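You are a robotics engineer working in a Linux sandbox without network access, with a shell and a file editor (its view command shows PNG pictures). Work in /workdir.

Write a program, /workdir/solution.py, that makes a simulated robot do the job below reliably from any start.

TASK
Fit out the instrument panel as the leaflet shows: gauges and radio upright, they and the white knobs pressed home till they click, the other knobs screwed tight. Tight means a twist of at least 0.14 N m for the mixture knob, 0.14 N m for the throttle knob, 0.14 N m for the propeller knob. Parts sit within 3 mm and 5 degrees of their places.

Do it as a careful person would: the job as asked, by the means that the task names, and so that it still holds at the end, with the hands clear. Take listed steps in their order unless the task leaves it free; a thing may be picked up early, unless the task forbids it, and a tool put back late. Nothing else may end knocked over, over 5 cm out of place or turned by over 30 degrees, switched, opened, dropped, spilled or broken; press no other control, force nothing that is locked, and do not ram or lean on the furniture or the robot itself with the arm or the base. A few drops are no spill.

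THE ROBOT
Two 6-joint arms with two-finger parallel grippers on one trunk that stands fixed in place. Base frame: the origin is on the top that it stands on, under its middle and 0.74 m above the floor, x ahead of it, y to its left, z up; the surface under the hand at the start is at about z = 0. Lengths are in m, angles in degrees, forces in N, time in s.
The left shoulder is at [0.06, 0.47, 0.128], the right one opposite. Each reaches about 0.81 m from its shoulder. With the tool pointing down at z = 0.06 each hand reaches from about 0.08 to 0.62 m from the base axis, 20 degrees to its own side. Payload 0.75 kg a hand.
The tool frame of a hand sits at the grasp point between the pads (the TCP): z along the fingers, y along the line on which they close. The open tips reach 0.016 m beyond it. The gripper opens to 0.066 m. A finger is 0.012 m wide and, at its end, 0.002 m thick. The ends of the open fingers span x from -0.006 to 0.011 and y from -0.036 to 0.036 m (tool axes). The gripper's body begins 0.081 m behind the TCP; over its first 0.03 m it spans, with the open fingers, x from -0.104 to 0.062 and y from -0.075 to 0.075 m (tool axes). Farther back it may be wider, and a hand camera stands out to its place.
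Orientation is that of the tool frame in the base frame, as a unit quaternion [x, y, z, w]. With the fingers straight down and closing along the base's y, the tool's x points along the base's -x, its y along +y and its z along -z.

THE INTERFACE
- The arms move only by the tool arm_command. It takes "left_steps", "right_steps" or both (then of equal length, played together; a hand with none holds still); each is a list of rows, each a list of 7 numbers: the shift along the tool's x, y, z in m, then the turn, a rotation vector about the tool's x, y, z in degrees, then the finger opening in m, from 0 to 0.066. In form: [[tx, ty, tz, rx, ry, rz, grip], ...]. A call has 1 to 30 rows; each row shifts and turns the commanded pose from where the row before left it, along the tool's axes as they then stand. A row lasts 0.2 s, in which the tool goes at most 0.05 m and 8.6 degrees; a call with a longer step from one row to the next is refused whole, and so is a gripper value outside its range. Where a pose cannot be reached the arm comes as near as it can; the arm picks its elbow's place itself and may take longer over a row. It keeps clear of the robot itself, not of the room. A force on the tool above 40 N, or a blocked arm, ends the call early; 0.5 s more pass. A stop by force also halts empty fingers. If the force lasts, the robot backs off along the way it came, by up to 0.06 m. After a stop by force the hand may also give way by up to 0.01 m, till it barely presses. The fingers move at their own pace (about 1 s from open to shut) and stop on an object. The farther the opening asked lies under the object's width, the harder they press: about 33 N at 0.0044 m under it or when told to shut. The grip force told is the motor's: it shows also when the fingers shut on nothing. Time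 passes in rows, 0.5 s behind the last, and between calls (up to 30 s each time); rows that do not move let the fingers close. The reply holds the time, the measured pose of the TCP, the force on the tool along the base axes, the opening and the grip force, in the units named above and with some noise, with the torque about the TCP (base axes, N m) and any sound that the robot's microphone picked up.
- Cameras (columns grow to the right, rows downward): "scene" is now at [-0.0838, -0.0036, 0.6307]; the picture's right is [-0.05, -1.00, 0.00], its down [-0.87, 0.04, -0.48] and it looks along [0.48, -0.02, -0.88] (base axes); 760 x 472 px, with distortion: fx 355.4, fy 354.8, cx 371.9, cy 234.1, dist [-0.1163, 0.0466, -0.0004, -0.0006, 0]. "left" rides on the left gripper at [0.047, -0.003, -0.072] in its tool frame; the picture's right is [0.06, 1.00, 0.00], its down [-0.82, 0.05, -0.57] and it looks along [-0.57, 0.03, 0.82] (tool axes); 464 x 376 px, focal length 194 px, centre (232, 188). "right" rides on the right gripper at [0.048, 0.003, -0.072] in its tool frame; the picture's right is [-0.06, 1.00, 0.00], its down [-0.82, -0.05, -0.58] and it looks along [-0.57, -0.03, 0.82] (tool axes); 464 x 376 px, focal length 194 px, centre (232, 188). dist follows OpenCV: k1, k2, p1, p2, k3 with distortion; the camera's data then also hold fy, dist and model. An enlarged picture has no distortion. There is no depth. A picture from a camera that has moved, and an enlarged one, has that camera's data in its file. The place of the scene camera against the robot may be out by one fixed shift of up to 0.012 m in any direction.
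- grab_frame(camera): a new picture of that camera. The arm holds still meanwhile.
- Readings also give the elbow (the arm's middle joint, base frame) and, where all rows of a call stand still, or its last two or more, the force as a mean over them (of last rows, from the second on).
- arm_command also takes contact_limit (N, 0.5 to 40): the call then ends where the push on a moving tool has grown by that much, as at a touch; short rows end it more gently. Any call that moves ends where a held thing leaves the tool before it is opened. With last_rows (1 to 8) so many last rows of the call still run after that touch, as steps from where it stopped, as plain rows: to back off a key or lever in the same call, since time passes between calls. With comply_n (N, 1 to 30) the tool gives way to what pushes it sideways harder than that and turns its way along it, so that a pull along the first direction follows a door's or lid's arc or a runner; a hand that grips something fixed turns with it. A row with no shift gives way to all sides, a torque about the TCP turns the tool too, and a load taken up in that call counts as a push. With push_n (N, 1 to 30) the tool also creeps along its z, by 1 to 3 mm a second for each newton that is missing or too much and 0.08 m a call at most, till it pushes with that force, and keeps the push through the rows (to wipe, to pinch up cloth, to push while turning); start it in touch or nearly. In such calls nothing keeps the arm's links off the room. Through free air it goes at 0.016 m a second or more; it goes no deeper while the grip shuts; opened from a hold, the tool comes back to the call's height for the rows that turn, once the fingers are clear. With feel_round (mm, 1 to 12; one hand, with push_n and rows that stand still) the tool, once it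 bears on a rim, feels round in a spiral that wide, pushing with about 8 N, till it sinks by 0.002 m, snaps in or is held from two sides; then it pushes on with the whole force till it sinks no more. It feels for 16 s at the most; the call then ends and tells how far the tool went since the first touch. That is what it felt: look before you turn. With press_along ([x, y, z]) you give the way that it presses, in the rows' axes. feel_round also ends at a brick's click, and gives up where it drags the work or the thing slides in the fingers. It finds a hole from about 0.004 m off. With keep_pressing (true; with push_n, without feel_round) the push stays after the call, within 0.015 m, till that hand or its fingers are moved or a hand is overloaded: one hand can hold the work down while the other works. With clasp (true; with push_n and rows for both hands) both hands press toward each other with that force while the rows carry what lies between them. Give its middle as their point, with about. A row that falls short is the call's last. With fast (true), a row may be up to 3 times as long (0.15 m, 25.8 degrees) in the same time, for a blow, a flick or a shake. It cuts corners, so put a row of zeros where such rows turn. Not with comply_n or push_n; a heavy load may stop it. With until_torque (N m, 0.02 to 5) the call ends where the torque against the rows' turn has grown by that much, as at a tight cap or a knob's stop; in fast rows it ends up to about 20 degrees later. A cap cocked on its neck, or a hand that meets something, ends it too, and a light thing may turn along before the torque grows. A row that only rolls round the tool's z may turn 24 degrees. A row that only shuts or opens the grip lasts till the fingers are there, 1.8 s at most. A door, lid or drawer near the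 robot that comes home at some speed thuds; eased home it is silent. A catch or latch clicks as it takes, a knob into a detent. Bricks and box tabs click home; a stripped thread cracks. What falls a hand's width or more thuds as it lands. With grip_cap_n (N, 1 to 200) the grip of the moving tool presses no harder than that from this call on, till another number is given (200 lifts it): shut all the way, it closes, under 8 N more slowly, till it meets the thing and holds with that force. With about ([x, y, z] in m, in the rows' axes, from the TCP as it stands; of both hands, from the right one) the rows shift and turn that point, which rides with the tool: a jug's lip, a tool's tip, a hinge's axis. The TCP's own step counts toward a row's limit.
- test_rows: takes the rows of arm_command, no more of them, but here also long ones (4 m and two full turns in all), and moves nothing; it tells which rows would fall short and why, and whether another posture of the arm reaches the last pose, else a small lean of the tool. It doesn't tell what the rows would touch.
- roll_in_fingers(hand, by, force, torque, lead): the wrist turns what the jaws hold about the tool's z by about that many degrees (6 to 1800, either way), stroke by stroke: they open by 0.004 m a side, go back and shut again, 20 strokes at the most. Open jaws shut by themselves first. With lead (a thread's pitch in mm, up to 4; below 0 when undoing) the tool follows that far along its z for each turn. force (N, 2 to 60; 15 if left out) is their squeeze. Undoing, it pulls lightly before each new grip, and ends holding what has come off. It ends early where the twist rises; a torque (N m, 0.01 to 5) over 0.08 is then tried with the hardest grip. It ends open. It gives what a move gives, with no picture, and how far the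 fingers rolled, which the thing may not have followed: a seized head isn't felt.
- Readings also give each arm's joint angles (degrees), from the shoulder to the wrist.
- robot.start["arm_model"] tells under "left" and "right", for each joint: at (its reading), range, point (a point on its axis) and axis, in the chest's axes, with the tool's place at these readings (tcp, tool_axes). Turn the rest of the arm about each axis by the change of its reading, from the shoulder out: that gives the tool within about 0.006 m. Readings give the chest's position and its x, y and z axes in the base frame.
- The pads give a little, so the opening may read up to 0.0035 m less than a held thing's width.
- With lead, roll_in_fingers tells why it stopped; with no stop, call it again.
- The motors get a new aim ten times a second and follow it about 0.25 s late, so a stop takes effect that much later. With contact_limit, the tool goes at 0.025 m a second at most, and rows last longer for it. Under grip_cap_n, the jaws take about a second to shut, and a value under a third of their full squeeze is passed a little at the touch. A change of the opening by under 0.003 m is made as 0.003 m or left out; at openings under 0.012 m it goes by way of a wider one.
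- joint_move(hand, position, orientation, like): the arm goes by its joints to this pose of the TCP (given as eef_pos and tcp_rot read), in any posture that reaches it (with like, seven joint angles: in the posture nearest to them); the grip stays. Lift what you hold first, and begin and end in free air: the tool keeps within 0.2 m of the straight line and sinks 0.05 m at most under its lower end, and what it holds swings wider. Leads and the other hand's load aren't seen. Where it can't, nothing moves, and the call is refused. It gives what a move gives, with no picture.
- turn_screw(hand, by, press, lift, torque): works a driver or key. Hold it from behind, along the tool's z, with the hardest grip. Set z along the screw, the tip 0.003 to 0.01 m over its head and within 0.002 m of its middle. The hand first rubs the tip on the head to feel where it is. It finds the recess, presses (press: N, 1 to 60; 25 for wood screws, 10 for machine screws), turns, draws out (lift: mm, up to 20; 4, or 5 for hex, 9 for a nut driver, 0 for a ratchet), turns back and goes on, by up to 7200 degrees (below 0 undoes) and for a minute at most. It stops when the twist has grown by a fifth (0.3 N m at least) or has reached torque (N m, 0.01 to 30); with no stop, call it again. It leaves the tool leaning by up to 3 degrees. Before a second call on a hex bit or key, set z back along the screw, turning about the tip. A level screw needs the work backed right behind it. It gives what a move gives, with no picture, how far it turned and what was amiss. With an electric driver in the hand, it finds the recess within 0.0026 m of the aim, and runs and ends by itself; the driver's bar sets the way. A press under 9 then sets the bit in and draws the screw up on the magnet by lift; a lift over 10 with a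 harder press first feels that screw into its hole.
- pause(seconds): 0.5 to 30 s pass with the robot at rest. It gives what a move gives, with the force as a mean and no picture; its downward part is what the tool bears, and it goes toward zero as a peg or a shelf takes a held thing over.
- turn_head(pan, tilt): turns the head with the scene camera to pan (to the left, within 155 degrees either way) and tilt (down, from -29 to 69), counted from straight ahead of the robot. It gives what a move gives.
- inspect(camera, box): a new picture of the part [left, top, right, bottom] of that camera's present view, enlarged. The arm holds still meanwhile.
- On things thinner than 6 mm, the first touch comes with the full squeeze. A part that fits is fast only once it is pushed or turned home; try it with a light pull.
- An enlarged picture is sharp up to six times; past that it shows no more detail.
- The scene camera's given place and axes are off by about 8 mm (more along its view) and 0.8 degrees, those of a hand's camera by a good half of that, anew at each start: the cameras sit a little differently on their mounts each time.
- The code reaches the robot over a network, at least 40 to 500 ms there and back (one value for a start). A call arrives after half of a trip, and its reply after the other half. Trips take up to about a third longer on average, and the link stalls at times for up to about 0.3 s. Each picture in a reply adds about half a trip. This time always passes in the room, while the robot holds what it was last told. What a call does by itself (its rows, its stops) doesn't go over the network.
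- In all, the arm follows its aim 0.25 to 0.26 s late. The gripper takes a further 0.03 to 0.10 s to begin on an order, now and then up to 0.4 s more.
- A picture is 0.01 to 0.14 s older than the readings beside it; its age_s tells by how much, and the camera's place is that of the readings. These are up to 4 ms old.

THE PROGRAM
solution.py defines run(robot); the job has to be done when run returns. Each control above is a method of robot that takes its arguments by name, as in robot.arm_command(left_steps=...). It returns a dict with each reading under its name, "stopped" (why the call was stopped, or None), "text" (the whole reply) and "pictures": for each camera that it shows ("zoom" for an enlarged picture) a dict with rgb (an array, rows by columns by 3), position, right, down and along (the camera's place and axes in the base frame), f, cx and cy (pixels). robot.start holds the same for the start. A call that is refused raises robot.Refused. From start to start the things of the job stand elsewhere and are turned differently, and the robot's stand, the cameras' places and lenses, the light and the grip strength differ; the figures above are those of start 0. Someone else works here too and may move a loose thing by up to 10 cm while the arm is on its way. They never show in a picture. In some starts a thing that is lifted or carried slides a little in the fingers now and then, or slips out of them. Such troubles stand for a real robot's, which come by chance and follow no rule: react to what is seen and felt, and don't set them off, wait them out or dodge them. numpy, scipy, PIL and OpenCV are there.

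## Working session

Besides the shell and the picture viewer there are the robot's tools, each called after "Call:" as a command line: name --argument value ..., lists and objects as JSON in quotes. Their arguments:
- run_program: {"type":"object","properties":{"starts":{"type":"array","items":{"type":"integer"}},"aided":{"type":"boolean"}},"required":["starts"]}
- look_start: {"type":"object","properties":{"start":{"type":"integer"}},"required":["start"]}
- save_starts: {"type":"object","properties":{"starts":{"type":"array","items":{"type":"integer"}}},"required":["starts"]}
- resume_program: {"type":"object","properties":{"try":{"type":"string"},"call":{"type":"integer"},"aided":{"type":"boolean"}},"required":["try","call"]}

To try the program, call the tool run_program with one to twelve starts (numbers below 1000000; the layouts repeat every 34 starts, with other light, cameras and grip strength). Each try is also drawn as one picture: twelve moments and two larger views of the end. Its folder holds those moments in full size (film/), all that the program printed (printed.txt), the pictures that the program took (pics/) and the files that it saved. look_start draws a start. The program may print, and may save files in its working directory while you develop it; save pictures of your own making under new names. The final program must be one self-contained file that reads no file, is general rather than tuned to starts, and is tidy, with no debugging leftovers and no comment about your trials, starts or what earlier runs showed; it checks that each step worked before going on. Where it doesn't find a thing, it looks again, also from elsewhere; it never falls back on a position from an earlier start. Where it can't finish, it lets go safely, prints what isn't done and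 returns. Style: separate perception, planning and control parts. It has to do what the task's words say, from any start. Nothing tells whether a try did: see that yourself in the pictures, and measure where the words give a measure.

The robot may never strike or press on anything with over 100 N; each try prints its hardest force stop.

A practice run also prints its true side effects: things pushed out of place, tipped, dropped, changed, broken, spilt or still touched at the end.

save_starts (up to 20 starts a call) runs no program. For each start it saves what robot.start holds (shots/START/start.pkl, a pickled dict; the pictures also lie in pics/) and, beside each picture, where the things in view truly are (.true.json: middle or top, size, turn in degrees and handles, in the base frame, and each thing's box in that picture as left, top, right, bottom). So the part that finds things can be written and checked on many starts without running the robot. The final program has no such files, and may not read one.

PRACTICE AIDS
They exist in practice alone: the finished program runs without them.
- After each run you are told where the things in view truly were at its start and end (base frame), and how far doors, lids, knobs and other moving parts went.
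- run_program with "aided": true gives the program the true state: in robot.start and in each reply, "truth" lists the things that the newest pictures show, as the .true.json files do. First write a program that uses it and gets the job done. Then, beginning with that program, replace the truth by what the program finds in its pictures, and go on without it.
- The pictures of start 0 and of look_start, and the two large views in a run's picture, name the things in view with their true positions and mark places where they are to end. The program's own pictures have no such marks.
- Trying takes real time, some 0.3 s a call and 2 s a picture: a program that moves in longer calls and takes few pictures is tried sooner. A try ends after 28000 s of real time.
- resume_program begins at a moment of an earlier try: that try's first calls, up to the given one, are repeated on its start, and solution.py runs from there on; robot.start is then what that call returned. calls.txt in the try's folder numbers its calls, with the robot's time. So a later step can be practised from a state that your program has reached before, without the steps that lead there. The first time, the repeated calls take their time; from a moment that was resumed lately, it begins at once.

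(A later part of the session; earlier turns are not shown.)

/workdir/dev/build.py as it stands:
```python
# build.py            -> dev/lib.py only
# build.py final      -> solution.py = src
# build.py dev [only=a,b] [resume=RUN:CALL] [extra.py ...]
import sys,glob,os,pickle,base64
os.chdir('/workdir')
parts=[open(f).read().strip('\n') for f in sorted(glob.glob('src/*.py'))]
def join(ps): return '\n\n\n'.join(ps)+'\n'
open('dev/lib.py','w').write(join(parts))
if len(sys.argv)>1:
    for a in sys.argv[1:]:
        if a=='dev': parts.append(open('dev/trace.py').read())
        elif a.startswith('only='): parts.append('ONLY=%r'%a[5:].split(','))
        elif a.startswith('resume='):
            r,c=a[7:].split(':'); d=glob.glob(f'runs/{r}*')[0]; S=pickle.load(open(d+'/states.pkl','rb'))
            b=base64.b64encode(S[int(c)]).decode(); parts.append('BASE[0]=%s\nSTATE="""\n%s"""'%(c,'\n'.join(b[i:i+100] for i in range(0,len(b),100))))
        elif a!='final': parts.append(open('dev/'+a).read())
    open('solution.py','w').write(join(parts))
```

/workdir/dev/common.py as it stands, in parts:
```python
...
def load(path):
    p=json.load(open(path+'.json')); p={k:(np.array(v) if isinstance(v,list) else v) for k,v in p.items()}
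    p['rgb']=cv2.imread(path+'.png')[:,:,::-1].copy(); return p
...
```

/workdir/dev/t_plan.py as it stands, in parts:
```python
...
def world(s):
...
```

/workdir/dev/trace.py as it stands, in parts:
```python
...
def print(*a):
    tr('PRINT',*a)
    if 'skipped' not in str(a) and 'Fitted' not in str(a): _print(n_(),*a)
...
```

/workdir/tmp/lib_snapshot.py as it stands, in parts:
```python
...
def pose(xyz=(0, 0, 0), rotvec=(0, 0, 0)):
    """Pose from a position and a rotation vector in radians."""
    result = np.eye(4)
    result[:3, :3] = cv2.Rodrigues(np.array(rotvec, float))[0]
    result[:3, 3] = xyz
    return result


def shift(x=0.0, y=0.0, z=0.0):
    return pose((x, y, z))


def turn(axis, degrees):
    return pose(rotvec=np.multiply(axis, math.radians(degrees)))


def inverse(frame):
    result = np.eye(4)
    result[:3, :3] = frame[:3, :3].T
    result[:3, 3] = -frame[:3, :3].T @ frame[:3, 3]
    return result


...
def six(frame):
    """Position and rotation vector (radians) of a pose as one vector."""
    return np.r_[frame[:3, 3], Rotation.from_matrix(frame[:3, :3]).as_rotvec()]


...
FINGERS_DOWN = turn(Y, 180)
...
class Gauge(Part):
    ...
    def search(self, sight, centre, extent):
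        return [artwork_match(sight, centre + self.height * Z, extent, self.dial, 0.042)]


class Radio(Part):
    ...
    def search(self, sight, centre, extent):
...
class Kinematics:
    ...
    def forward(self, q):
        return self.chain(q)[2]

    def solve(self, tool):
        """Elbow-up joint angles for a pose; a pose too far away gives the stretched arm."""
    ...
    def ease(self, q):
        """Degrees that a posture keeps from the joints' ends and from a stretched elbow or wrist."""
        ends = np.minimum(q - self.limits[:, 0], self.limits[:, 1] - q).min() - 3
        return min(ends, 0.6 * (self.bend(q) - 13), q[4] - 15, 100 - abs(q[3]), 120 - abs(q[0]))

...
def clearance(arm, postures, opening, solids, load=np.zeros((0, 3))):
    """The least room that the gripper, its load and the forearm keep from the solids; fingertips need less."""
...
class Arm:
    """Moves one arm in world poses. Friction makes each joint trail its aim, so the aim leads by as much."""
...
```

```bash
cd /workdir/dev; cat trace.py 2>/dev/null | head -120; cat t_ent.py; ls ../runs | tail -12; ls ../runs/021_start1; cat ../runs/021_start1/printed.txt | head -60
```

```text
# ---- dev layer: logging, tracing, part subsets, resume ----
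import pickle, time, traceback, copyreg
np.set_printoptions(precision=4,suppress=True,linewidth=170)
ONLY=None; STATE=None; SIGHTS=[]; MOVES=[]; LOG=[]; TR=[]; STATES={}; BASE=[0]
class Log:
    def __init__(s,robot):
        s.r=robot; s.items=[('start',{},s.strip(robot.start))]; s.Refused=robot.Refused; s.start=robot.start; s.truth={}; s.keep(robot.start); s.time=0
    def keep(s,r):
        for t in r.get('truth',[]) or []: s.truth[t['name']]=t
        s.time=r.get('time',getattr(s,'time',0))
    def strip(s,r):
        d=dict(r); d['pictures']={c:{k:v for k,v in p.items() if k!='rgb'} for c,p in r.get('pictures',{}).items()}
        return d
    def __getattr__(s,name):
        f=getattr(s.r,name)
        def g(**kw):
            t=time.time()
            r=f(**kw); d=s.strip(r); d['real']=time.time()-t
            s.items.append((name,kw,d)); s.keep(r)
            e=[l for l in r.get('text','').split('\n') if l.startswith(('heard','stopped')) and 'None' not in l] if name!='grab_frame' else []
            if r.get('heard') or r.get('stopped'): tr('      !',r.get('heard'),str(r.get('stopped')).split(';')[0].replace('(the readings are from after the stop)','')[:110])
            return r
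        return g
    def save(s):
        for n,o in(('log',s.items),('sights',SIGHTS),('moves',MOVES),('states',STATES)): pickle.dump(o,open(n+'.pkl','wb'))
        open('trace.txt','w').write('\n'.join(TR)+'\n')
def n_(): return len(LOG[0].items)-1
def tr(*a): TR.append('%4d '%n_()+' '.join(str(x) for x in a))
def mm(T): v=six(T); return '['+' '.join('%.1f'%x for x in np.r_[v[:3]*1000,np.degrees(v[3:])])+']'
def at(T): return None if T is None else '(%.0f %.0f %.1f y%.0f l%.1f)'%(*(T[:3,3]*1000),yaw_of(T),lean_of(T))
def dw(a,b):
    d=a@inverse(b); return '['+' '.join('%.1f'%x for x in np.r_[(a-b)[:3,3]*1000,np.degrees(six(d)[3:])])+']'
def wrap(cls,name,before=None,after=None):
    f=getattr(cls,name)
    def g(self,*a,**k):
        if before: before(self,*a,**k)
        r=f(self,*a,**k)
        if after: after(self,r,*a,**k)
        return r
    setattr(cls,name,g)
wrap(Arm,'look',after=lambda s,r,*a,**k: SIGHTS.append(dict(call=n_(),hand=s.hand,frame=r.frame,tool=s.tool,q=s.q,opening=s.opening)))
wrap(Head,'look',after=lambda s,r,*a,**k: SIGHTS.append(dict(call=n_(),frame=r.frame)))
wrap(Arm,'send',after=lambda s,r,aims,**o: MOVES.append(dict(call=n_(),hand=s.hand,aim=aims[-1],q=s.q,tool=s.tool,way=s.way.copy(),ok=r,opt=o,n=len(aims))))
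def force(arm): return np.round(LOG[0].items[-1][2].get(arm.hand+'_wrist_force',[0]),0)
wrap(Arm,'settle',after=lambda s,r,goal,*a,**k: tr('      settle',dw(s.tool,goal)))
wrap(Arm,'travel',after=lambda s,r,goal,*a,**k: tr('      travel',s.hand,at(goal@FINGERS_DOWN),dw(s.tool,goal)))
wrap(Arm,'press',after=lambda s,r,q,f: tr('      press',f,force(s),at(s.tool@FINGERS_DOWN)))
wrap(Arm,'feel_round',after=lambda s,r: tr('      felt',LOG[0].items[-1][2].get('the %s tool went since the first touch'%s.hand)))
wrap(Arm,'set_grip',after=lambda s,r,o,**k: tr('      grip',round(o,4),'->',s.opening))
wrap(Arm,'twist',after=lambda s,r,a,*b,**k: tr('      twist',round(a),'->',round(s.twist_angle,1),k,at(s.tool@FINGERS_DOWN)))
def _m(s,r,sights,frame,reach,spread):
    if len(TR) and DEPTH[0]==0: tr('      measure',s.name,'%.1f/%.1f'%(r.agreeing,r.in_view),at(r.frame),'moved',dw(r.frame,frame)); SIGHTS[-1].setdefault('fits',[]).append((s.name,frame,r.frame))
DEPTH=[0]; FITS=[]
wrap(Part,'measure',after=lambda s,r,*a: FITS.append(r))
_cm=Carry.measure
def cm(s,frames,reach,spread):
    FITS.clear()
    try: return _cm(s,frames,reach,spread)
    finally:
        if FITS: _m(s.part,max(FITS,key=lambda f:f.agreeing*f.share),None,frames[0],reach,spread)
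Carry.measure=cm
_fp=find_part
def find_part(part,views,others):
    DEPTH[0]+=1
    try: r=_fp(part,views,others)
    finally: DEPTH[0]-=1
    T=[t for t in (LOG[0].items[-1][2].get('truth') or [])+list(LOG[0].truth.values()) if t['name'].split()[0]==part.name.split()[0] and 'radio knob'!=t['name']]
    tr('    found',part.name,at(r),'truth',(T[0]['centre'],T[0]['yaw']) if T else ''); SIGHTS[-1].setdefault('fits',[]).append((part.name,r,r))
    return r
wrap(Scout,'panel_seen_by',after=lambda s,r,*a,**k: tr('      panel',dw(r,s.bench.panel.frame)))
wrap(Scout,'find_fixtures',after=lambda s,r: tr('panel',at(s.bench.panel.frame),'leaflet',at(s.bench.leaflet[1].frame)))
wrap(Scout,'calibrate',after=lambda s,r,a: tr('calibrated',a.hand,a.calibration.errors[:6].round(1),(a.calibration.errors[6:12]*1000).round(1),np.degrees(a.calibration.errors[12:]).round(1)))
for _n in('survey','sweep'): wrap(Scout,_n,before=lambda s,*a,_n=_n: tr('  '+_n))
wrap(Carry,'run',before=lambda s: tr('  LEG',s.part.name,s.arm.hand,'tilt',s.grasp.tilt,'w',s.grasp.width,'merit %.0f'%s.leg.merit,at(s.leg.start),'->',at(s.leg.end),'home' if s.leg.ends_home else ''))
for _n in [n for n,v in vars(Carry).items() if callable(v) and not n.startswith('_') and n not in('run','measure','regauge','check_grip','tool_for','clicked','lies_below','regrip','offer')]:
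    wrap(Carry,_n,before=lambda s,*a,_n=_n,**k: tr('    '+_n))
wrap(Carry,'lies_below',after=lambda s,r,h,home: tr('      over home',dw(s.arm.tool@s.held,home)))
def state(job):
    A=[{k:v for k,v in vars(a).items() if k not in('robot','calibration','kinematics')} for a in job.arms]
    C=[{k:v for k,v in vars(a.calibration).items() if k!='kinematics'} for a in job.arms]
    st=dict(job.robot.start); st.pop('truth',None)
    st['pictures']={c:dict(p,rgb=None,shape=np.shape(p['rgb'])) for c,p in st['pictures'].items()}
    return pickle.dumps(dict(arms=A,cal=C,start=st,panel=job.bench.panel.frame,leaflet=[vars(s) for s in job.bench.leaflet],parts=[(p.frame,p.fitted) for p in job.bench.parts],head=job.scout.head.error))
_fit=Job.fit
def fit(self,part):
    if ONLY and part.name.split()[0] not in ONLY or part.fitted: return None if part.fitted else 'skipped'
    STATES[n_()+BASE[0]]=state(self); tr('PART',part.name,'call',n_()+BASE[0],'t=%.0f'%LOG[0].time,'real %.0f'%(time.time()-T0)); r=_fit(self,part); LOG[0].save(); return r
Job.fit=fit
_print=print
def print(*a):
    tr('PRINT',*a)
    if 'skipped' not in str(a) and 'Fitted' not in str(a): _print(n_(),*a)
T0=time.time(); _run=run
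def run(robot):
    R=Log(robot); LOG.append(R)
    if STATE:
        S=pickle.loads(base64.b64decode(STATE)); R.start=S['start']
        for p in R.start['pictures'].values(): p['rgb']=np.zeros(p['shape'],np.uint8)
        _fpan=find_panel; globals()['find_panel']=lambda s:S['panel']
        def prepare(job):
            globals()['find_panel']=_fpan
            for a,A,C in zip(job.arms,S['arms'],S['cal']): vars(a).update(A); vars(a.calibration).update(C)
            job.bench.leaflet=[Solid(**s) for s in S['leaflet']]; job.scout.head.error=S['head']
            for p,(f,k) in zip(job.bench.parts,S['parts']): p.frame,p.fitted=f,k
        Job.prepare=prepare
    try: _run(R)
    finally: tr('END t=%.0f'%R.time,'real %.0f'%(time.time()-T0)); R.save()
import sys,glob,re
for d in sorted(sum([glob.glob(f'/workdir/runs/{a}*') for a in sys.argv[1:]],[])):
    print('==',d[14:]); cur=None; last=''
    for l in open(d+'/trace.txt'):
        w=l.split()
        if len(w)<2: continue
        if w[1]=='LEG':
            if cur: print(cur)
            m=re.search(r'(left|right) tilt (-?\d+).*merit (\d+)',l); cur=f'{w[0]} {w[2][:4]} {m[1][0]}{m[2]} m{m[3]}'+('' if l.strip().endswith('home') else ' >table')
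        elif cur is None: continue
        elif w[1]=='settle': last=' '.join(w[2:5])[1:]
        elif w[1] in('enters','thread_catches'): cur+=f' |s {last}'
        elif w[1]=='over': cur+=' o('+' '.join(w[3:6])[1:]+')'
        elif w[1]=='felt': cur+=' FELT'
        elif w[1]=='press': cur+=' p'+w[2]
        elif w[1]=='press_on_face': cur+=' FACE'
        elif w[1]=='!': cur+=(' SNAP' if w[2]!='None' else '')+(' T' if 'torque' in l else ' x' if 'limit' in l else ' LOST' if 'left the' in l else '')
        elif w[1]=='PRINT' and 'Fitted' not in l: cur+=' ['+' '.join(w[-4:])+']'
    print(cur)
016_start4
017_start4
018_start4
019_start4
020_start0
020_start1
020_start2
020_start3
021_start0
021_start1
021_start2
021_start3
calls.txt
film
film.png
log.pkl
moves.pkl
pics
printed.txt
sights.pkl
solution.py
states.pkl
trace.txt
316 Trouble: the radio is not where the hand expects it
415 Trouble: the volume knob has swung in the fingers
592 Trouble: the fingers do not get round the propeller knob
613 Trouble: the fingers do not get round the propeller knob
634 Trouble: the fingers do not get round the propeller knob
655 Trouble: the fingers do not get round the propeller knob
676 Trouble: the fingers do not get round the propeller knob
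697 Trouble: the fingers do not get round the propeller knob
718 Trouble: the fingers do not get round the propeller knob
739 Trouble: the fingers do not get round the propeller knob
760 Trouble: the fingers do not get round the propeller knob
781 Trouble: the fingers do not get round the propeller knob
785 Not done: the propeller knob: the fingers do not get round the propeller knob
```

```bash
cd /workdir/dev; python3 t_ent.py 021; sed -n '/PART propeller/,+32p' ../runs/021_start1/trace.txt | cut -c1-220
```

```text
== 021_start0
36 airs l0 m27 |s 0.4 -0.1 -0.8 o(-0.2 0.1 14.2) p10 SNAP p17
65 hori l12 m25 |s 0.7 -0.2 -0.2 o(0.4 -0.1 31.8) FELT o(0.3 0.0 1.2) p10 p17 p24 x p31 FACE p17 SNAP x p25
117 alti l24 m20 |s 0.1 -0.3 1.2 o(-0.2 0.3 21.3) p10 SNAP p17 x
147 turn l12 m15 |s 0.1 -0.5 -0.1 o(-0.1 -0.1 19.2) p10 SNAP p17
176 head l0 m27 |s -0.1 -0.3 -0.1 o(0.5 -0.4 24.3) SNAP p10
205 clim l-24 m23 |s 0.4 0.8 0.8 o(-0.1 0.5 10.8) p10 x p17 x p24 x p31 FACE SNAP p17
252 radi r48 m22 >table
271 radi r0 m27 |s 0.4 0.7 -0.6 o(-0.3 0.0 20.1) p10 SNAP p17
300 volu r0 m27 |s -0.5 1.0 0.5 o(-0.1 -0.6 1.8) p10 SNAP p17
346 tuni r0 m21 |s -0.1 0.2 0.2 o(0.1 0.9 8.4) FELT o(0.2 5.1 5.0) [swung in the fingers]
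385 tuni r0 m27 |s 0.4 0.5 -0.5 o(-0.2 0.8 8.4) FELT o(-0.0 0.2 1.3) p10 p17 SNAP p24
418 mixt r0 m24 |s 0.0 0.2 0.1 o(5.7 -3.6 10.5) |s -0.5 -1.1 -0.3 o(0.0 1.0 -0.6) T T
509 prop r0 m30 |s 0.1 0.1 0.7 o(0.5 0.7 -1.3) T T
574 thro r0 m31 |s 0.7 0.1 0.4 o(0.1 0.6 -1.8) T T T T
== 021_start1
36 airs r-24 m23 |s 0.8 0.4 -1.1 o(-0.3 -0.0 14.6) p10 p17 SNAP p24
67 hori l0 m31 >table
88 hori r-24 m23 |s 0.6 -0.3 -0.3 o(0.5 0.0 28.0) SNAP p10
119 alti l0 m31 >table
138 alti r-24 m23 |s 0.2 1.5 0.4 o(0.1 -1.0 20.5) SNAP p10
176 turn r0 m27 |s 0.8 0.9 3.5 o(-0.0 0.0 17.4) p10 SNAP p17
212 head l24 m23 |s -0.6 0.4 -0.3 o(0.5 0.2 28.9) FELT o(0.8 -0.4 1.2) p10 p17 x p24 x p31 FACE SNAP p17
259 clim l0 m31 >table
279 clim r-24 m23 |s 0.1 0.7 0.5 o(0.3 -0.8 12.0) SNAP p10
313 radi l32 m27 >table [the hand expects it]
340 radi r32 m25 >table
360 radi r0 m27 |s 0.1 -0.1 -1.1 o(0.1 -0.6 21.2) p10 SNAP p17
389 volu r0 m28 |s 0.3 0.3 0.0 o(0.3 0.8 6.5) FELT o(1.3 2.2 3.8) [swung in the fingers]
424 volu r0 m27 |s -0.2 0.5 -0.4 o(0.1 0.0 6.6) FELT o(0.1 -0.3 0.4) p10 p17 p24 p31 SNAP
456 tuni r0 m22 |s -0.2 -0.1 -0.5 o(1.5 1.7 6.9) o(1.4 1.6 7.1) |s 0.3 -0.2 0.5 o(0.2 0.1 8.4) SNAP FELT o(-0.1 -1.1 -0.2)
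503 mixt r0 m31 |s 0.8 -0.0 -0.0 o(3.8 -2.8 11.3) |s -0.3 -0.8 -0.0 o(0.4 0.9 -0.6) T T
584 prop r12 m23 >table [round the propeller knob]
605 prop r12 m23 >table [round the propeller knob]
626 prop r12 m23 >table [round the propeller knob]
647 prop r12 m23 >table [round the propeller knob]
668 prop r12 m23 >table [round the propeller knob]
689 prop r12 m23 >table [round the propeller knob]
710 prop r12 m23 >table [round the propeller knob]
731 prop r12 m23 >table [round the propeller knob]
752 prop r12 m23 >table [round the propeller knob]
773 prop r12 m23 >table [round the propeller knob] [round the propeller knob]
785 thro r0 m31 |s 0.1 -0.0 0.1 o(0.5 0.7 -0.9) T T
== 021_start2
36 airs l12 m25 |s 0.1 -0.2 0.1 o(0.1 -0.1 15.5) p10 SNAP p17
65 hori l0 m27 |s 0.1 0.0 0.9 o(0.1 0.2 26.6) SNAP p10
94 alti l0 m27 |s 0.3 -0.3 -0.6 o(-0.2 -0.2 22.1) p10 SNAP p17
123 turn l0 m27 |s -0.1 0.0 0.1 o(-0.4 0.7 17.4) p10 SNAP p17
151 head l0 m27 |s 0.4 -0.1 -0.2 o(-0.6 0.9 21.4) p10 SNAP p17
179 clim l0 m27 |s 0.2 0.3 -0.5 o(-0.2 -0.1 12.8) p10 SNAP p17
208 radi r32 m27 >table
228 radi r0 m31 >table
248 radi l-24 m23 |s 0.2 -0.0 -0.6 o(-0.7 0.2 20.2) p10 p17 p24 x p31 FACE SNAP
287 volu r0 m31 >table
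309 volu l0 m23 |s -0.1 -0.4 -0.8 o(3.1 -3.2 7.3) o(3.1 -3.2 7.3) [swung in the fingers]
343 volu l0 m25 |s 0.2 -0.3 0.5 o(2.0 -3.4 8.3) o(2.0 -3.5 8.4) |s -0.2 -0.1 -0.0 o(-0.3 0.6 7.4) FELT o(0.1 -0.3 0.3) p10 SNAP p17
384 tuni r-24 m28 >table [round the tuning knob]
406 tuni r-24 m28 >table
427 tuni l0 m22 |s -0.4 -0.2 -0.3 o(0.8 -1.7 4.6) o(1.3 -2.8 4.3) [swung in the fingers]
461 tuni l0 m25 |s 0.1 0.1 -0.4 o(-0.2 0.2 1.9) SNAP p10
485 mixt r0 m26 |s 0.3 0.0 -1.2 x o(0.3 0.9 -1.1) T T
547 prop l0 m24 |s 0.3 0.3 -0.3 o(1.0 -0.8 -0.5) T T
612 thro r35 m26 >table
633 thro l0 m25 |s -0.3 0.1 0.7 x o(0.6 -0.5 -1.3) T T
== 021_start3
36 airs l-24 m23 |s -0.2 -0.2 -0.1 o(-0.4 -0.0 19.6) SNAP FELT o(-0.3 0.2 -0.0)
72 hori r24 m21 |s 0.8 1.0 0.6 o(0.6 -0.5 28.0) SNAP p10
101 alti l0 m31 >table
121 alti r-24 m23 |s -0.1 0.4 -0.3 o(0.0 0.2 26.5) FELT o(-0.2 -0.2 1.6) p10 p17 p24 x p31 FACE SNAP p17
168 turn l-12 m25 |s -0.4 0.0 -0.5 o(-0.5 0.4 16.5) p10 p17 x p24 p31 FACE p17 SNAP p25
218 head l24 m23 LOST [now the measured one]
240 head l24 m23 |s -0.4 -0.1 0.7 o(-0.6 0.5 22.9) p10 x p17 x p24 p31 FACE p17 x p25 x p33 x p41 x p48 FACE x p17 p25 p33 x p41 x p48 FACE p17 x p25 x p33 x p41 x p48 [does not click home] [does not click home]
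320 clim l0 m31 >table
339 clim l0 m31 >table
358 clim r-24 m23 |s 0.4 0.8 -0.6 o(0.1 -1.0 11.7) SNAP p10
395 radi r0 m31 >table
416 radi r32 m27 >table
436 radi r0 m27 |s -0.2 0.2 -0.9 o(-0.6 1.2 19.5) SNAP p10
464 volu r0 m23 |s -0.0 0.4 0.1 o(-0.2 -0.2 1.5) p10 p17 SNAP p24
501 tuni r0 m28 |s -0.1 -0.4 -0.6 o(0.0 -0.2 1.7) p10 SNAP p17
529 mixt r0 m30 |s -0.5 0.3 -0.4 o(0.7 0.9 -0.7) T T
594 prop r0 m31 |s 0.1 0.1 -0.2 o(0.6 0.7 -0.7) T T
659 thro r0 m31 |s -0.0 0.7 -0.2 o(0.7 0.3 -1.5) T T
 584 PART propeller knob call 584 t=917 real 926
 584   LEG propeller knob right tilt 12 w 0.0277 merit 23 (145 -357 20.2 y90 l0.0) -> (240 -440 20.0 y0 l0.0) 
 584     pick_up
 585       travel right (145 -354 85.2 y90 l12.0) [0.1 2.4 2.2 0.5 -0.1 0.1]
 586       measure propeller knob 11.3/12.0 (147 -359 21.2 y90 l0.0) moved [1.4 -2.2 1.0 0.0 -0.0 0.0]
 588       measure propeller knob 11.4/12.0 (147 -359 20.9 y90 l0.0) moved [-0.2 -0.2 -0.3 -0.0 0.0 0.0]
 592       settle [-0.6 0.3 10.5 -0.2 0.3 0.0]
 592 PRINT Trouble: the fingers do not get round the propeller knob
 592     give_up
 594       grip 0.0417 -> 0.0419
 596   survey
 597       travel right (270 -500 300.0 y0 l0.0) [-1.5 0.5 0.3 0.1 0.2 0.1]
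 605     found propeller knob (145 -357 20.3 y-0 l0.0) truth ([0.154, -0.362, 0.01], -18.0)
 605     found throttle knob (272 -572 20.0 y0 l0.0) truth ([0.281, -0.578, 0.01], 162.0)
 605   LEG propeller knob right tilt 12 w 0.0277 merit 23 (145 -357 20.3 y90 l0.0) -> (240 -440 20.0 y0 l0.0) 
 605     pick_up
 606       travel right (145 -354 85.2 y90 l12.0) [0.7 0.4 0.9 0.1 -0.1 -0.3]
 607       measure propeller knob 11.1/12.0 (147 -359 21.4 y90 l0.0) moved [1.4 -2.3 1.1 0.0 -0.0 0.0]
 609       measure propeller knob 11.7/12.0 (147 -359 21.0 y90 l0.0) moved [0.1 -0.2 -0.4 -0.0 0.0 0.0]
 613       settle [-0.9 -2.5 14.7 -0.3 -0.1 -0.3]
 613 PRINT Trouble: the fingers do not get round the propeller knob
 613     give_up
 615       grip 0.0417 -> 0.0419
 617   survey
 618       travel right (270 -500 300.0 y0 l0.0) [0.3 1.8 -1.7 -0.1 0.0 0.1]
 626     found propeller knob (145 -357 20.3 y-0 l0.0) truth ([0.154, -0.362, 0.01], -18.0)
 626     found throttle knob (272 -572 20.0 y0 l0.0) truth ([0.281, -0.578, 0.01], 162.0)
 626   LEG propeller knob right tilt 12 w 0.0277 merit 23 (145 -357 20.3 y90 l0.0) -> (240 -440 20.0 y0 l0.0) 
 626     pick_up
 627       travel right (145 -354 85.2 y90 l12.0) [0.4 -1.2 -0.6 0.3 0.1 0.0]
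 628       measure propeller knob 11.2/12.0 (147 -359 21.4 y90 l0.0) moved [1.5 -2.2 1.1 0.0 -0.0 0.0]
 630       measure propeller knob 11.5/12.0 (147 -359 21.2 y90 l0.0) moved [-0.2 -0.2 -0.2 -0.0 0.0 0.0]
 634       settle [-0.7 -1.9 13.9 -0.2 -0.2 -0.3]
```

View /workdir/runs/021_start1/film.png

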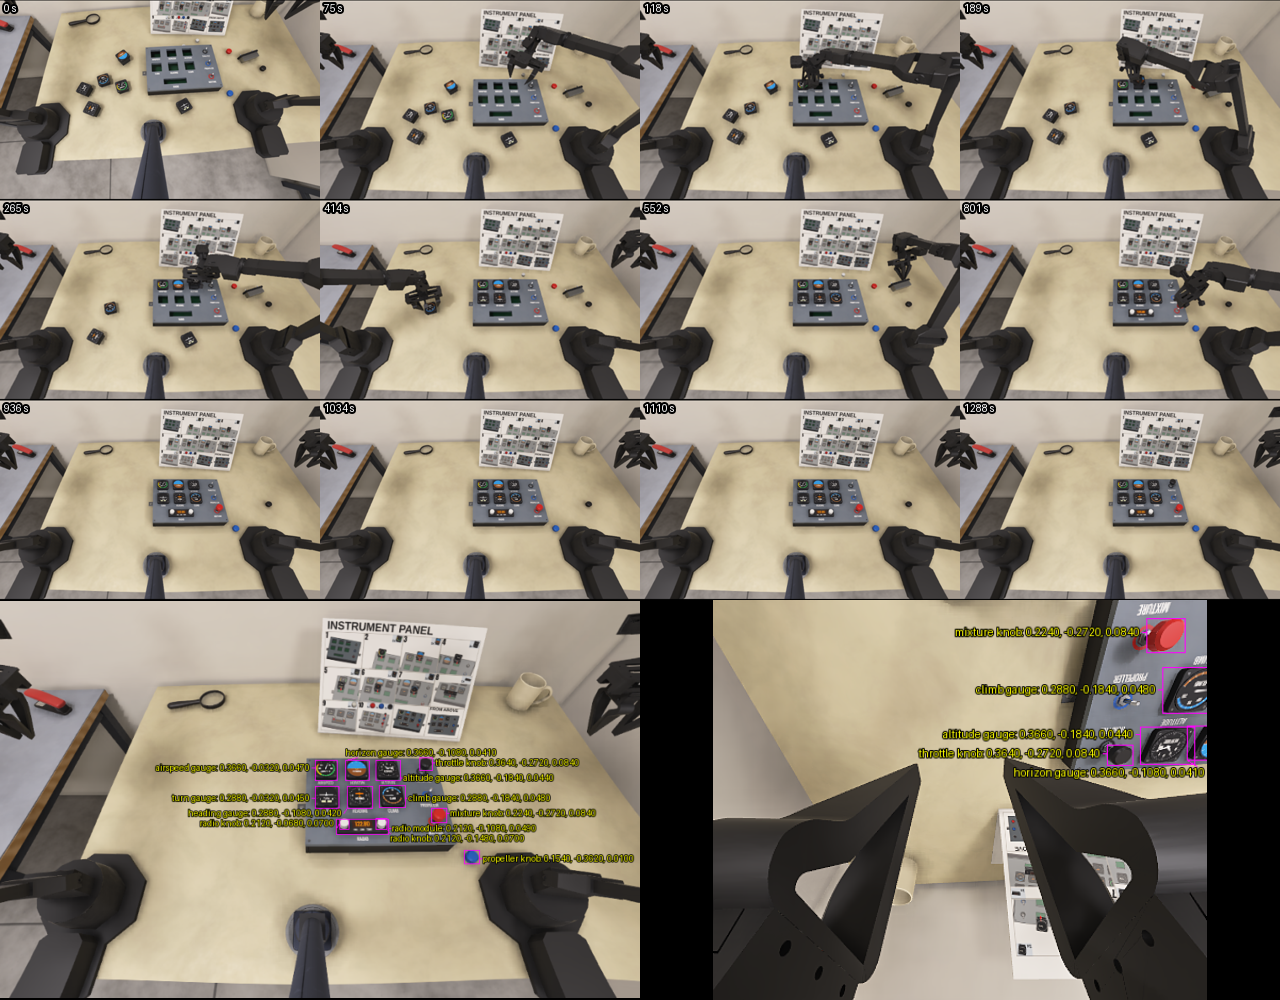

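```bash
cd /workdir/dev; python3 - <<'E'
import pickle
L=pickle.load(open('../runs/021_start1/log.pkl','rb'))
print(L[589][2]['text']); print({k:v for k,v in L[589][2].items() if k not in('truth','text','pictures')})
import glob
for d in sorted(glob.glob('../runs/*')):
    try: L=pickle.load(open(d+'/log.pkl','rb'))
    except Exception: continue
    n=[i for i,x in enumerate(L) if x[0]=='test_rows']
    if n: print(d,n[:5]); print(L[n[0]][1],L[n[0]][2]['text'][:600]); break
for d in sorted(glob.glob('../runs/02*')):
    L=pickle.load(open(d+'/log.pkl','rb'))
    for i,x in enumerate(L):
        t=x[2].get('text','')
        for l in t.split('\n'):
            if 'reach' in l and not(d.endswith('021_start1') and i>584): print(d[-10:],i,l[:200])
E
```

```text
time: 922.7
left_eef_pos: [0.273, 0.4965, 0.2984]
left_tcp_rot: [0.0, 1.0, 0.01, -0.004]
left_wrist_force: [-0.1, -0.8, 0.2]
left_wrist_torque: [-0.02, -0.02, 0.0]
left_grip_width: 0.0204
left_grasp_force: 0.1
left_joint angles: [-6.1, -25.5, 0.0, 101.3, -1.2, 104.5, -6.5]
left_elbow: [-0.0149, 0.4621, 0.425]
right_eef_pos: [0.1539, -0.3551, 0.0378]
right_tcp_rot: [0.715, -0.691, 0.079, 0.067]
right_wrist_force: [0.9, 0.2, 8.2]
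right_wrist_torque: [-0.3, 0.23, -0.07]
right_grip_width: 0.0419
right_grasp_force: 0.0
right_joint angles: [59.9, -20.0, 0.0, 151.0, -8.0, 58.8, -27.3]
right_elbow: [0.0371, -0.51, 0.43]
right hand out of reach, approached as far as the arm can: row 2 (row 2: the arm would meet the robot's body; short by 0.004 m and 0.0 degrees)
right joints allow a turn about the tool's z of: [70.0, 0.0]
chest position: [-0.0, -0.0001, 0.128]
chest axes: [[1.0, 0.0, 0.0], [0.0, 1.0, 0.0], [0.0, 0.0, 1.0]]
head pan, tilt: [0.0, 58.0]
stops so far: 2, the hardest at 40 N
{'stopped': None, 'time': 922.7, 'left_eef_pos': [0.273, 0.4965, 0.2984], 'left_tcp_rot': [0.0, 1.0, 0.01, -0.004], 'left_wrist_force': [-0.1, -0.8, 0.2], 'left_wrist_torque': [-0.02, -0.02, 0.0], 'left_grip_width': 0.0204, 'left_grasp_force': 0.1, 'left_joint angles': [-6.1, -25.5, 0.0, 101.3, -1.2, 104.5, -6.5], 'left_elbow': [-0.0149, 0.4621, 0.425], 'right_eef_pos': [0.1539, -0.3551, 0.0378], 'right_tcp_rot': [0.715, -0.691, 0.079, 0.067], 'right_wrist_force': [0.9, 0.2, 8.2], 'right_wrist_torque': [-0.3, 0.23, -0.07], 'right_grip_width': 0.0419, 'right_grasp_force': 0.0, 'right_joint angles': [59.9, -20.0, 0.0, 151.0, -8.0, 58.8, -27.3], 'right_elbow': [0.0371, -0.51, 0.43], 'right hand out of reach, approached as far as the arm can': "row 2 (row 2: the arm would meet the robot's body; short by 0.004 m and 0.0 degrees)", "right joints allow a turn about the tool's z of": [70.0, 0.0], 'chest position': [-0.0, -0.0001, 0.128], 'chest axes': [[1.0, 0.0, 0.0], [0.0, 1.0, 0.0], [0.0, 0.0, 1.0]], 'head pan, tilt': [0.0, 58.0], 'stops so far': '2, the hardest at 40 N', 'real': 0.8052582740783691}
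```

```bash
cd /workdir/dev; cat > exp12.py <<'E'
import pickle,re
def run(robot):
    arm=Arm(robot,'right'); K=arm.kinematics; out=[]
    sh=K.shoulder
    for bearing,z in ((45,0.022),(0,0.022),(80,0.022),(45,0.05)):
      d=turn(Z,bearing)[:3,0]
      for tilt in (0,12,-12,24,-24,35):
        for yaw in range(-150,151,30):
            if (bearing,z)!=(45,0.022) and (yaw%90 or abs(tilt)==12): continue
            R=turn(Z,bearing+yaw)@FINGERS_DOWN@turn(Y,tilt)
            rs=np.arange(0.24,0.075,-0.008)
            Ts=[pose((*(sh+d*r)[:2],z))@R for r in rs]
            q0=K.solve(shift(z=0.05)@pose(d*0.05)@Ts[0])
            fr=[K.forward(q) for q in np.linspace(arm.q,q0,8)]+Ts
            rows=[]
            for a,b in zip(fr,fr[1:]):
                s=six(inverse(a)@b); rows.append([*s[:3].tolist(),*np.degrees(s[3:]).tolist(),0.042])
            try: t=robot.test_rows(right_steps=rows); t={k:v for k,v in t.items() if k!='pictures'}
            except robot.Refused as e: t={'text':'REF '+str(e)}
            out.append((bearing,z,tilt,yaw,Ts,t))
    pickle.dump(out,open('t.pkl','wb'))
    print(out[0][-1]); print(out[5][-1]['text'])
E
python3 build.py exp12.py; python3 - <<'E'
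import pickle,numpy as np
W=pickle.load(open('/workdir/dev/worlds.pkl','rb'))
r=[];ys=[];xs=[]
for s,(P,T) in (W.items() if isinstance(W,dict) else enumerate(W)):
    for t in T:
        if any(k in t['name'] for k in('gauge','knob','radio')):
            c=np.array(t['centre']); r.append((round(min(np.hypot(c[0]-.06,abs(c[1])-.47),9),3),s,t['name'])); ys.append(c[1]); xs.append(c[0])
print(sorted(r)[:25]); print(min(xs),max(xs),min(ys),max(ys))
print(sorted([(round(P[0,3],2),round(P[1,3],2)) for s,(P,T) in (W.items() if isinstance(W,dict) else enumerate(W))],key=lambda a:a[1]))
E
```

```text
[(np.float64(0.118), 9, 'radio knob'), (np.float64(0.13), 31, 'propeller knob'), (np.float64(0.134), 27, 'throttle knob'), (np.float64(0.138), 20, 'radio knob'), (np.float64(0.14), 5, 'radio knob'), (np.float64(0.14), 19, 'propeller knob'), (np.float64(0.143), 1, 'propeller knob'), (np.float64(0.145), 15, 'radio knob'), (np.float64(0.148), 29, 'throttle knob'), (np.float64(0.148), 31, 'radio knob'), (np.float64(0.149), 21, 'mixture knob'), (np.float64(0.149), 27, 'mixture knob'), (np.float64(0.154), 8, 'heading gauge'), (np.float64(0.154), 22, 'altitude gauge'), (np.float64(0.157), 30, 'mixture knob'), (np.float64(0.16), 9, 'propeller knob'), (np.float64(0.164), 18, 'mixture knob'), (np.float64(0.164), 23, 'heading gauge'), (np.float64(0.164), 32, 'heading gauge'), (np.float64(0.166), 25, 'radio knob'), (np.float64(0.166), 33, 'heading gauge'), (np.float64(0.168), 7, 'propeller knob'), (np.float64(0.169), 2, 'airspeed gauge'), (np.float64(0.169), 7, 'heading gauge'), (np.float64(0.169), 13, 'altitude gauge')]
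0.009 0.594 -0.623 0.609
[(np.float64(0.29), np.float64(-0.15)), (np.float64(0.29), np.float64(-0.15)), (np.float64(0.29), np.float64(-0.15)), (np.float64(0.29), np.float64(-0.15)), (np.float64(0.29), np.float64(-0.15)), (np.float64(0.29), np.float64(-0.15)), (np.float64(0.29), np.float64(-0.15)), (np.float64(0.29), np.float64(-0.05)), (np.float64(0.29), np.float64(-0.05)), (np.float64(0.29), np.float64(-0.05)), (np.float64(0.29), np.float64(-0.05)), (np.float64(0.24), np.float64(-0.05)), (np.float64(0.29), np.float64(-0.05)), (np.float64(0.29), np.float64(-0.05)), (np.float64(0.29), np.float64(-0.05)), (np.float64(0.29), np.float64(-0.05)), (np.float64(0.29), np.float64(-0.0)), (np.float64(0.29), np.float64(-0.0)), (np.float64(0.24), np.float64(-0.0)), (np.float64(0.29), np.float64(0.05)), (np.float64(0.29), np.float64(0.05)), (np.float64(0.29), np.float64(0.05)), (np.float64(0.29), np.float64(0.05)), (np.float64(0.29), np.float64(0.05)), (np.float64(0.29), np.float64(0.05)), (np.float64(0.29), np.float64(0.05)), (np.float64(0.29), np.float64(0.05)), (np.float64(0.29), np.float64(0.05)), (np.float64(0.29), np.float64(0.05)), (np.float64(0.29), np.float64(0.05)), (np.float64(0.29), np.float64(0.05)), (np.float64(0.29), np.float64(0.15)), (np.float64(0.29), np.float64(0.15)), (np.float64(0.29), np.float64(0.15))]
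```

Call:
run_program --starts '[1]'

```text
start 1: the program ran to its end; ended at 30 s after 102 calls; force stops 0; side effects: none; picture: runs/022_start1/film.png
truly, at the start (base frame, m): airspeed gauge middle [0.215, 0.129, 0.017], turned -74.0 degrees; horizon gauge middle [0.374, 0.128, 0.023], turned 128.0 degrees; altitude gauge middle [0.212, 0.302, 0.02], turned -24.0 degrees; turn gauge middle [0.103, -0.135, 0.018], turned -65.0 degrees; heading gauge middle [0.114, 0.256, 0.021], turned -24.0 degrees; climb gauge middle [0.257, 0.217, 0.015], turned 107.0 degrees; radio module middle [0.357, -0.518, 0.016], turned 108.0 degrees; radio knob middle [0.441, -0.186, 0.007], turned 78.0 degrees; radio knob middle [0.478, -0.267, 0.007], turned 164.0 degrees; mixture knob middle [0.395, -0.423, 0.01], turned 152.0 degrees; throttle knob middle [0.281, -0.578, 0.01], turned 162.0 degrees; propeller knob middle [0.154, -0.362, 0.01], turned -18.0 degrees; magnifying glass middle [0.69, 0.38, 0.009], turned -78.0 degrees; leaflet middle [0.626, -0.233, 0.133], turned -95.0 degrees
truly, at the end (base frame, m): airspeed gauge middle [0.215, 0.129, 0.017], turned -74.0 degrees; horizon gauge middle [0.374, 0.128, 0.023], turned 128.0 degrees; altitude gauge middle [0.212, 0.302, 0.02], turned -24.0 degrees; turn gauge middle [0.103, -0.135, 0.018], turned -65.0 degrees; heading gauge middle [0.114, 0.256, 0.021], turned -24.0 degrees; climb gauge middle [0.257, 0.217, 0.015], turned 107.0 degrees; radio module middle [0.357, -0.518, 0.016], turned 108.0 degrees; radio knob middle [0.478, -0.267, 0.007], turned 164.0 degrees; mixture knob middle [0.395, -0.423, 0.01], turned 152.0 degrees; throttle knob middle [0.281, -0.578, 0.01], turned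 162.0 degrees; propeller knob middle [0.154, -0.362, 0.01], turned -18.0 degrees; magnifying glass middle [0.69, 0.38, 0.009], turned -78.0 degrees; leaflet middle [0.626, -0.233, 0.133], turned -95.0 degrees
{'stopped': None, 'text': "right hand would fall short: row 20, 21, 22, 23, 24, 25, 26, 27, 28 (row 20: the arm would meet the robot's body; short by 0.008 m and 0.0 degrees; no clear posture reaches the last pose from here)", 'right hand would fall short': "row 20, 21, 22, 23, 24, 25, 26, 27, 28 (row 20: the arm would meet the robot's body; short by 0.008 m and 0.0 degrees; no clear posture reaches the last pose from here)"}
right hand would fall short: row 22, 23, 24, 25, 26, 27, 28 (row 22: the arm would meet the robot's body; short by 0.007 m and 0.0 degrees; no clear posture reaches the last pose from here)
```

```bash
cd /workdir/dev; cat > t_self.py <<'E'
from t_plan import *
import re
O=pickle.load(open('../runs/022_start1/t.pkl','rb'))
arms,B=world(1); arm=arms[1]; sh=arm.kinematics.shoulder
cur=None
for b,z,tilt,yaw,Ts,t in O:
    m=re.search(r'\(row (\d+): ([^;]*)',t['text'])
    rs=np.arange(0.24,0.075,-0.008)
    if (b,z,tilt)!=cur: cur=(b,z,tilt); print('\n',cur,end=' ')
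    mine=[r for r,T in zip(rs,Ts) if arm.kinematics.ease(arm.kinematics.solve(T))>1 and clearance(arm,[arm.kinematics.solve(T)],0.042,B.robot)>0.003]
    mine=min(mine) if mine else 0
    if not m: print(f'{yaw}:ok/{mine*1000:.0f}',end=' '); continue
    k=int(m[1])-8
    print(f'{yaw}:{rs[k-1]*1000 if k>0 else -1:.0f}{"B" if "body" in m[2] else "J" if "joint" in m[2] else m[2]}/{mine*1000:.0f}',end=' ')
E
python3 t_self.py
```

```text
 (45, 0.022, 0) -150:152B/184 -120:176B/176 -90:176B/168 -60:184B/176 -30:160B/152 0:136B/152 30:152B/152 60:176B/176 90:176B/168 120:176B/176 150:160B/184 
 (45, 0.022, 12) -150:168B/200 -120:184B/184 -90:176B/168 -60:176B/160 -30:152B/136 0:120B/136 30:144B/136 60:176B/160 90:176B/168 120:184B/184 150:176B/200 
 (45, 0.022, -12) -150:136B/176 -120:168B/160 -90:176B/168 -60:184B/184 -30:176B/176 0:184B/168 30:176B/176 60:184B/184 90:176B/168 120:176B/160 150:152B/176 
 (45, 0.022, 24) -150:232B/216 -120:200B/192 -90:176B/168 -60:168B/144 -30:144B/128 0:120B/120 30:136B/128 60:160B/144 90:176B/168 120:200B/192 150:224B/216 
 (45, 0.022, -24) -150:128B/160 -120:160B/152 -90:176B/168 -60:200B/192 -30:184B/200 0:208B/192 30:192B/200 60:200B/192 90:176B/168 120:168B/152 150:136B/160 
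 (45, 0.022, 35) -150:240B/216 -120:208B/192 -90:176B/160 -60:160B/136 -30:136B/128 0:120B/120 30:136B/128 60:152B/136 90:176B/160 120:208B/192 150:232B/216 
 (0, 0.022, 0) -90:168B/168 0:136B/152 90:168B/168 
 (0, 0.022, 24) -90:184B/168 0:120B/120 90:176B/168 
 (0, 0.022, -24) -90:176B/168 0:200B/192 90:184B/168 
 (0, 0.022, 35) -90:184B/160 0:120B/120 90:176B/160 
 (80, 0.022, 0) -90:168B/168 0:136B/152 90:168B/168 
 (80, 0.022, 24) -90:176B/168 0:112B/120 90:184B/168 
 (80, 0.022, -24) -90:184B/168 0:192B/192 90:176B/168 
 (80, 0.022, 35) -90:176B/160 0:112B/120 90:184B/160 
 (45, 0.05, 0) -90:168B/168 0:128B/152 90:168B/168 
 (45, 0.05, 24) -90:168B/168 0:128B/120 90:168B/168 
 (45, 0.05, -24) -90:168B/168 0:152B/184 90:168B/168 
 (45, 0.05, 35) -90:168B/160 0:128B/104 90:168B/160 
```

```bash
cd /workdir/dev; grep -n "found radio" ../runs/021_start1/trace.txt | cut -c1-200; python3 - <<'E'
import pickle,glob
for d in sorted(glob.glob('../runs/02[01]*')):
    L=pickle.load(open(d+'/log.pkl','rb'))
    print(d[-10:],[(i,x[0],x[2]['heard']) for i,x in enumerate(L) if 'heard' in x[2] and (x[0]!='arm_command' or 'snap' not in str(x[2]['heard']))], {str(x[2]['heard']) for x in L if 'heard' in x[2]})
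E
cat rl.py | head -40; cat t_rep.py | head -30
```

```text
11:  15     found radio (297 681 18.2 y-180 l80.5) truth ([0.357, -0.518, 0.016], 108.0)
305: 329     found radio None truth ([0.357, -0.518, 0.016], 108.0)
313: 331     found radio None truth ([0.357, -0.518, 0.016], 108.0)
316: 333     found radio None truth ([0.357, -0.518, 0.016], 108.0)
318: 335     found radio None truth ([0.357, -0.518, 0.016], 108.0)
320: 338     found radio None truth ([0.357, -0.518, 0.016], 108.0)
322: 340     found radio (363 -510 18.0 y108 l80.5) truth ([0.357, -0.518, 0.016], 108.0)
020_start0 [] set()
020_start1 [] set()
020_start2 [] set()
020_start3 [] set()
021_start0 [] {'snap'}
021_start1 [] {'snap'}
021_start2 [] {'snap'}
021_start3 [] {'snap'}
# run loader: R=Run('010_start0'); R.pic(call) -> picture dict ; R.sight(call)
from common import load,mont,pickle,glob,os,sys
from lib import *
np.set_printoptions(precision=4,suppress=True,linewidth=180)
def mm(T): v=six(T); return np.r_[v[:3]*1000,np.degrees(v[3:])].round(2)
def ex(text): return [l for l in text.split('\n') if not l.startswith(('left_','right_','chest','head pan','left joints','right joints'))]
class Run:
    def __init__(s,name):
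        s.dir=glob.glob(f'/workdir/runs/{name}*')[0]; s.L=pickle.load(open(s.dir+'/log.pkl','rb'))
        fs=[f[:-4] for f in sorted(glob.glob(s.dir+'/pics/*.png'),key=lambda f:int(os.path.basename(f).split('_')[0]))]
        calls=[i for i,(n,k,d) in enumerate(s.L) if i and d['pictures']]; fs=fs[len(fs)-len(calls):]
        s.files=dict(zip(calls,fs)); s.S={d['call']:d for d in pickle.load(open(s.dir+'/sights.pkl','rb'))}
    def pic(s,c): return load(s.files[c])
    def img(s,c): return cv2.imread(s.files[c]+'.png')
    def sight(s,c,mask=True):
        d=s.S[c]; return Sight(s.pic(c),d['frame'],[placed(d['tool'],p) for p in Hand.fingers(d['opening'])] if mask and 'tool' in d else None)
    def show(s,calls,cols=4,scale=1,path='/workdir/tmp/m.png'):
        ims=[]
        for c in calls:
            c=min(s.files,key=lambda k:abs(k-c)); i=s.img(c)
            if i.shape[1]>500: i=cv2.resize(i,(604,376),interpolation=cv2.INTER_AREA)[:,70:534].copy()
            cv2.putText(i,str(c),(4,18),0,0.6,(255,0,255),2); ims.append(i)
        mont(ims,cols,path,scale)
def draw(sight,solids,crop=None,size=300,col=(0,255,0),img=None):
    im=np.ascontiguousarray(sight.rgb[...,::-1].astype(np.uint8)) if img is None else img
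    im=(im*(0.7+0.3*sight.clear[...,None])).astype(np.uint8)
    px=sight.project(np.concatenate([s.corners() for s in solids]) if crop is None else crop); c=(px.min(0)+px.max(0))/2; r=(px.max(0)-px.min(0)).max()*0.7; k=size/2/r
    M=np.array([[k,0,size/2-k*c[0]],[0,k,size/2-k*c[1]]]); im=cv2.warpAffine(im,M,(size,size),flags=cv2.INTER_CUBIC)
    for s in solids:
        p=sight.project(s.corners())@M[:,:2].T+M[:,2]; cv2.polylines(im,[cv2.convexHull((p*16).astype(np.int32))],True,col,1,cv2.LINE_AA,4)
    return im
if __name__=='__main__':
    R=Run(sys.argv[1]); a=sys.argv[2:]
    if len(a)==1 and '-' in a[0]: lo,hi=map(int,a[0].split('-')); calls=[c for c in R.files if lo<=c<=hi]
    else: calls=list(map(int,a))
    n=len(calls); R.show(calls,min(n,4 if n<=12 else 6),0.85 if n<=8 else 0.7 if n<=12 else 0.55)
from ov import *
K={p.name:p for p in kit()}; rng=np.random.default_rng(0)
def rep(R,c,n=6,amp=.0025,rot=2):
    S=R.sight(c); name,f0,f1=R.S[c]['fits'][-1]; p=K[name]
    f=p.measure([S],f0,.005,p.loose_doubt); out=[]
    for k in range(n):
        d=rng.normal(size=6); g=p.measure([S],f.frame@pose(unit(d[:3])*amp,unit(d[3:])*np.radians(rot)*(1,1,len(p.SPINS)==1)),.005,p.loose_doubt)
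        out.append((gap(g.frame,f.frame)[0]*1000,angle_between(g.frame[:3,2],f.frame[:3,2])))
    h=inverse(R.S[c]['tool'])@f.frame
    print(c,name[:6],f'{f.agreeing:.1f}/{f.in_view:.1f}',(f.frame[:3,3]*1000).round(1),'lean %.1f yaw %.1f'%(lean_of(f.frame),yaw_of(f.frame)),'tool',(h[:3,3]*1000).round(1),'worst',np.max(out,0).round(1),'med',np.median(out,0).round(1))
if __name__=='__main__':
    import lib; lib.EXPO=float(os.environ.get("EXPO",1))
    R=Run(sys.argv[1])
    for c in map(int,sys.argv[2:]): rep(R,c)
```

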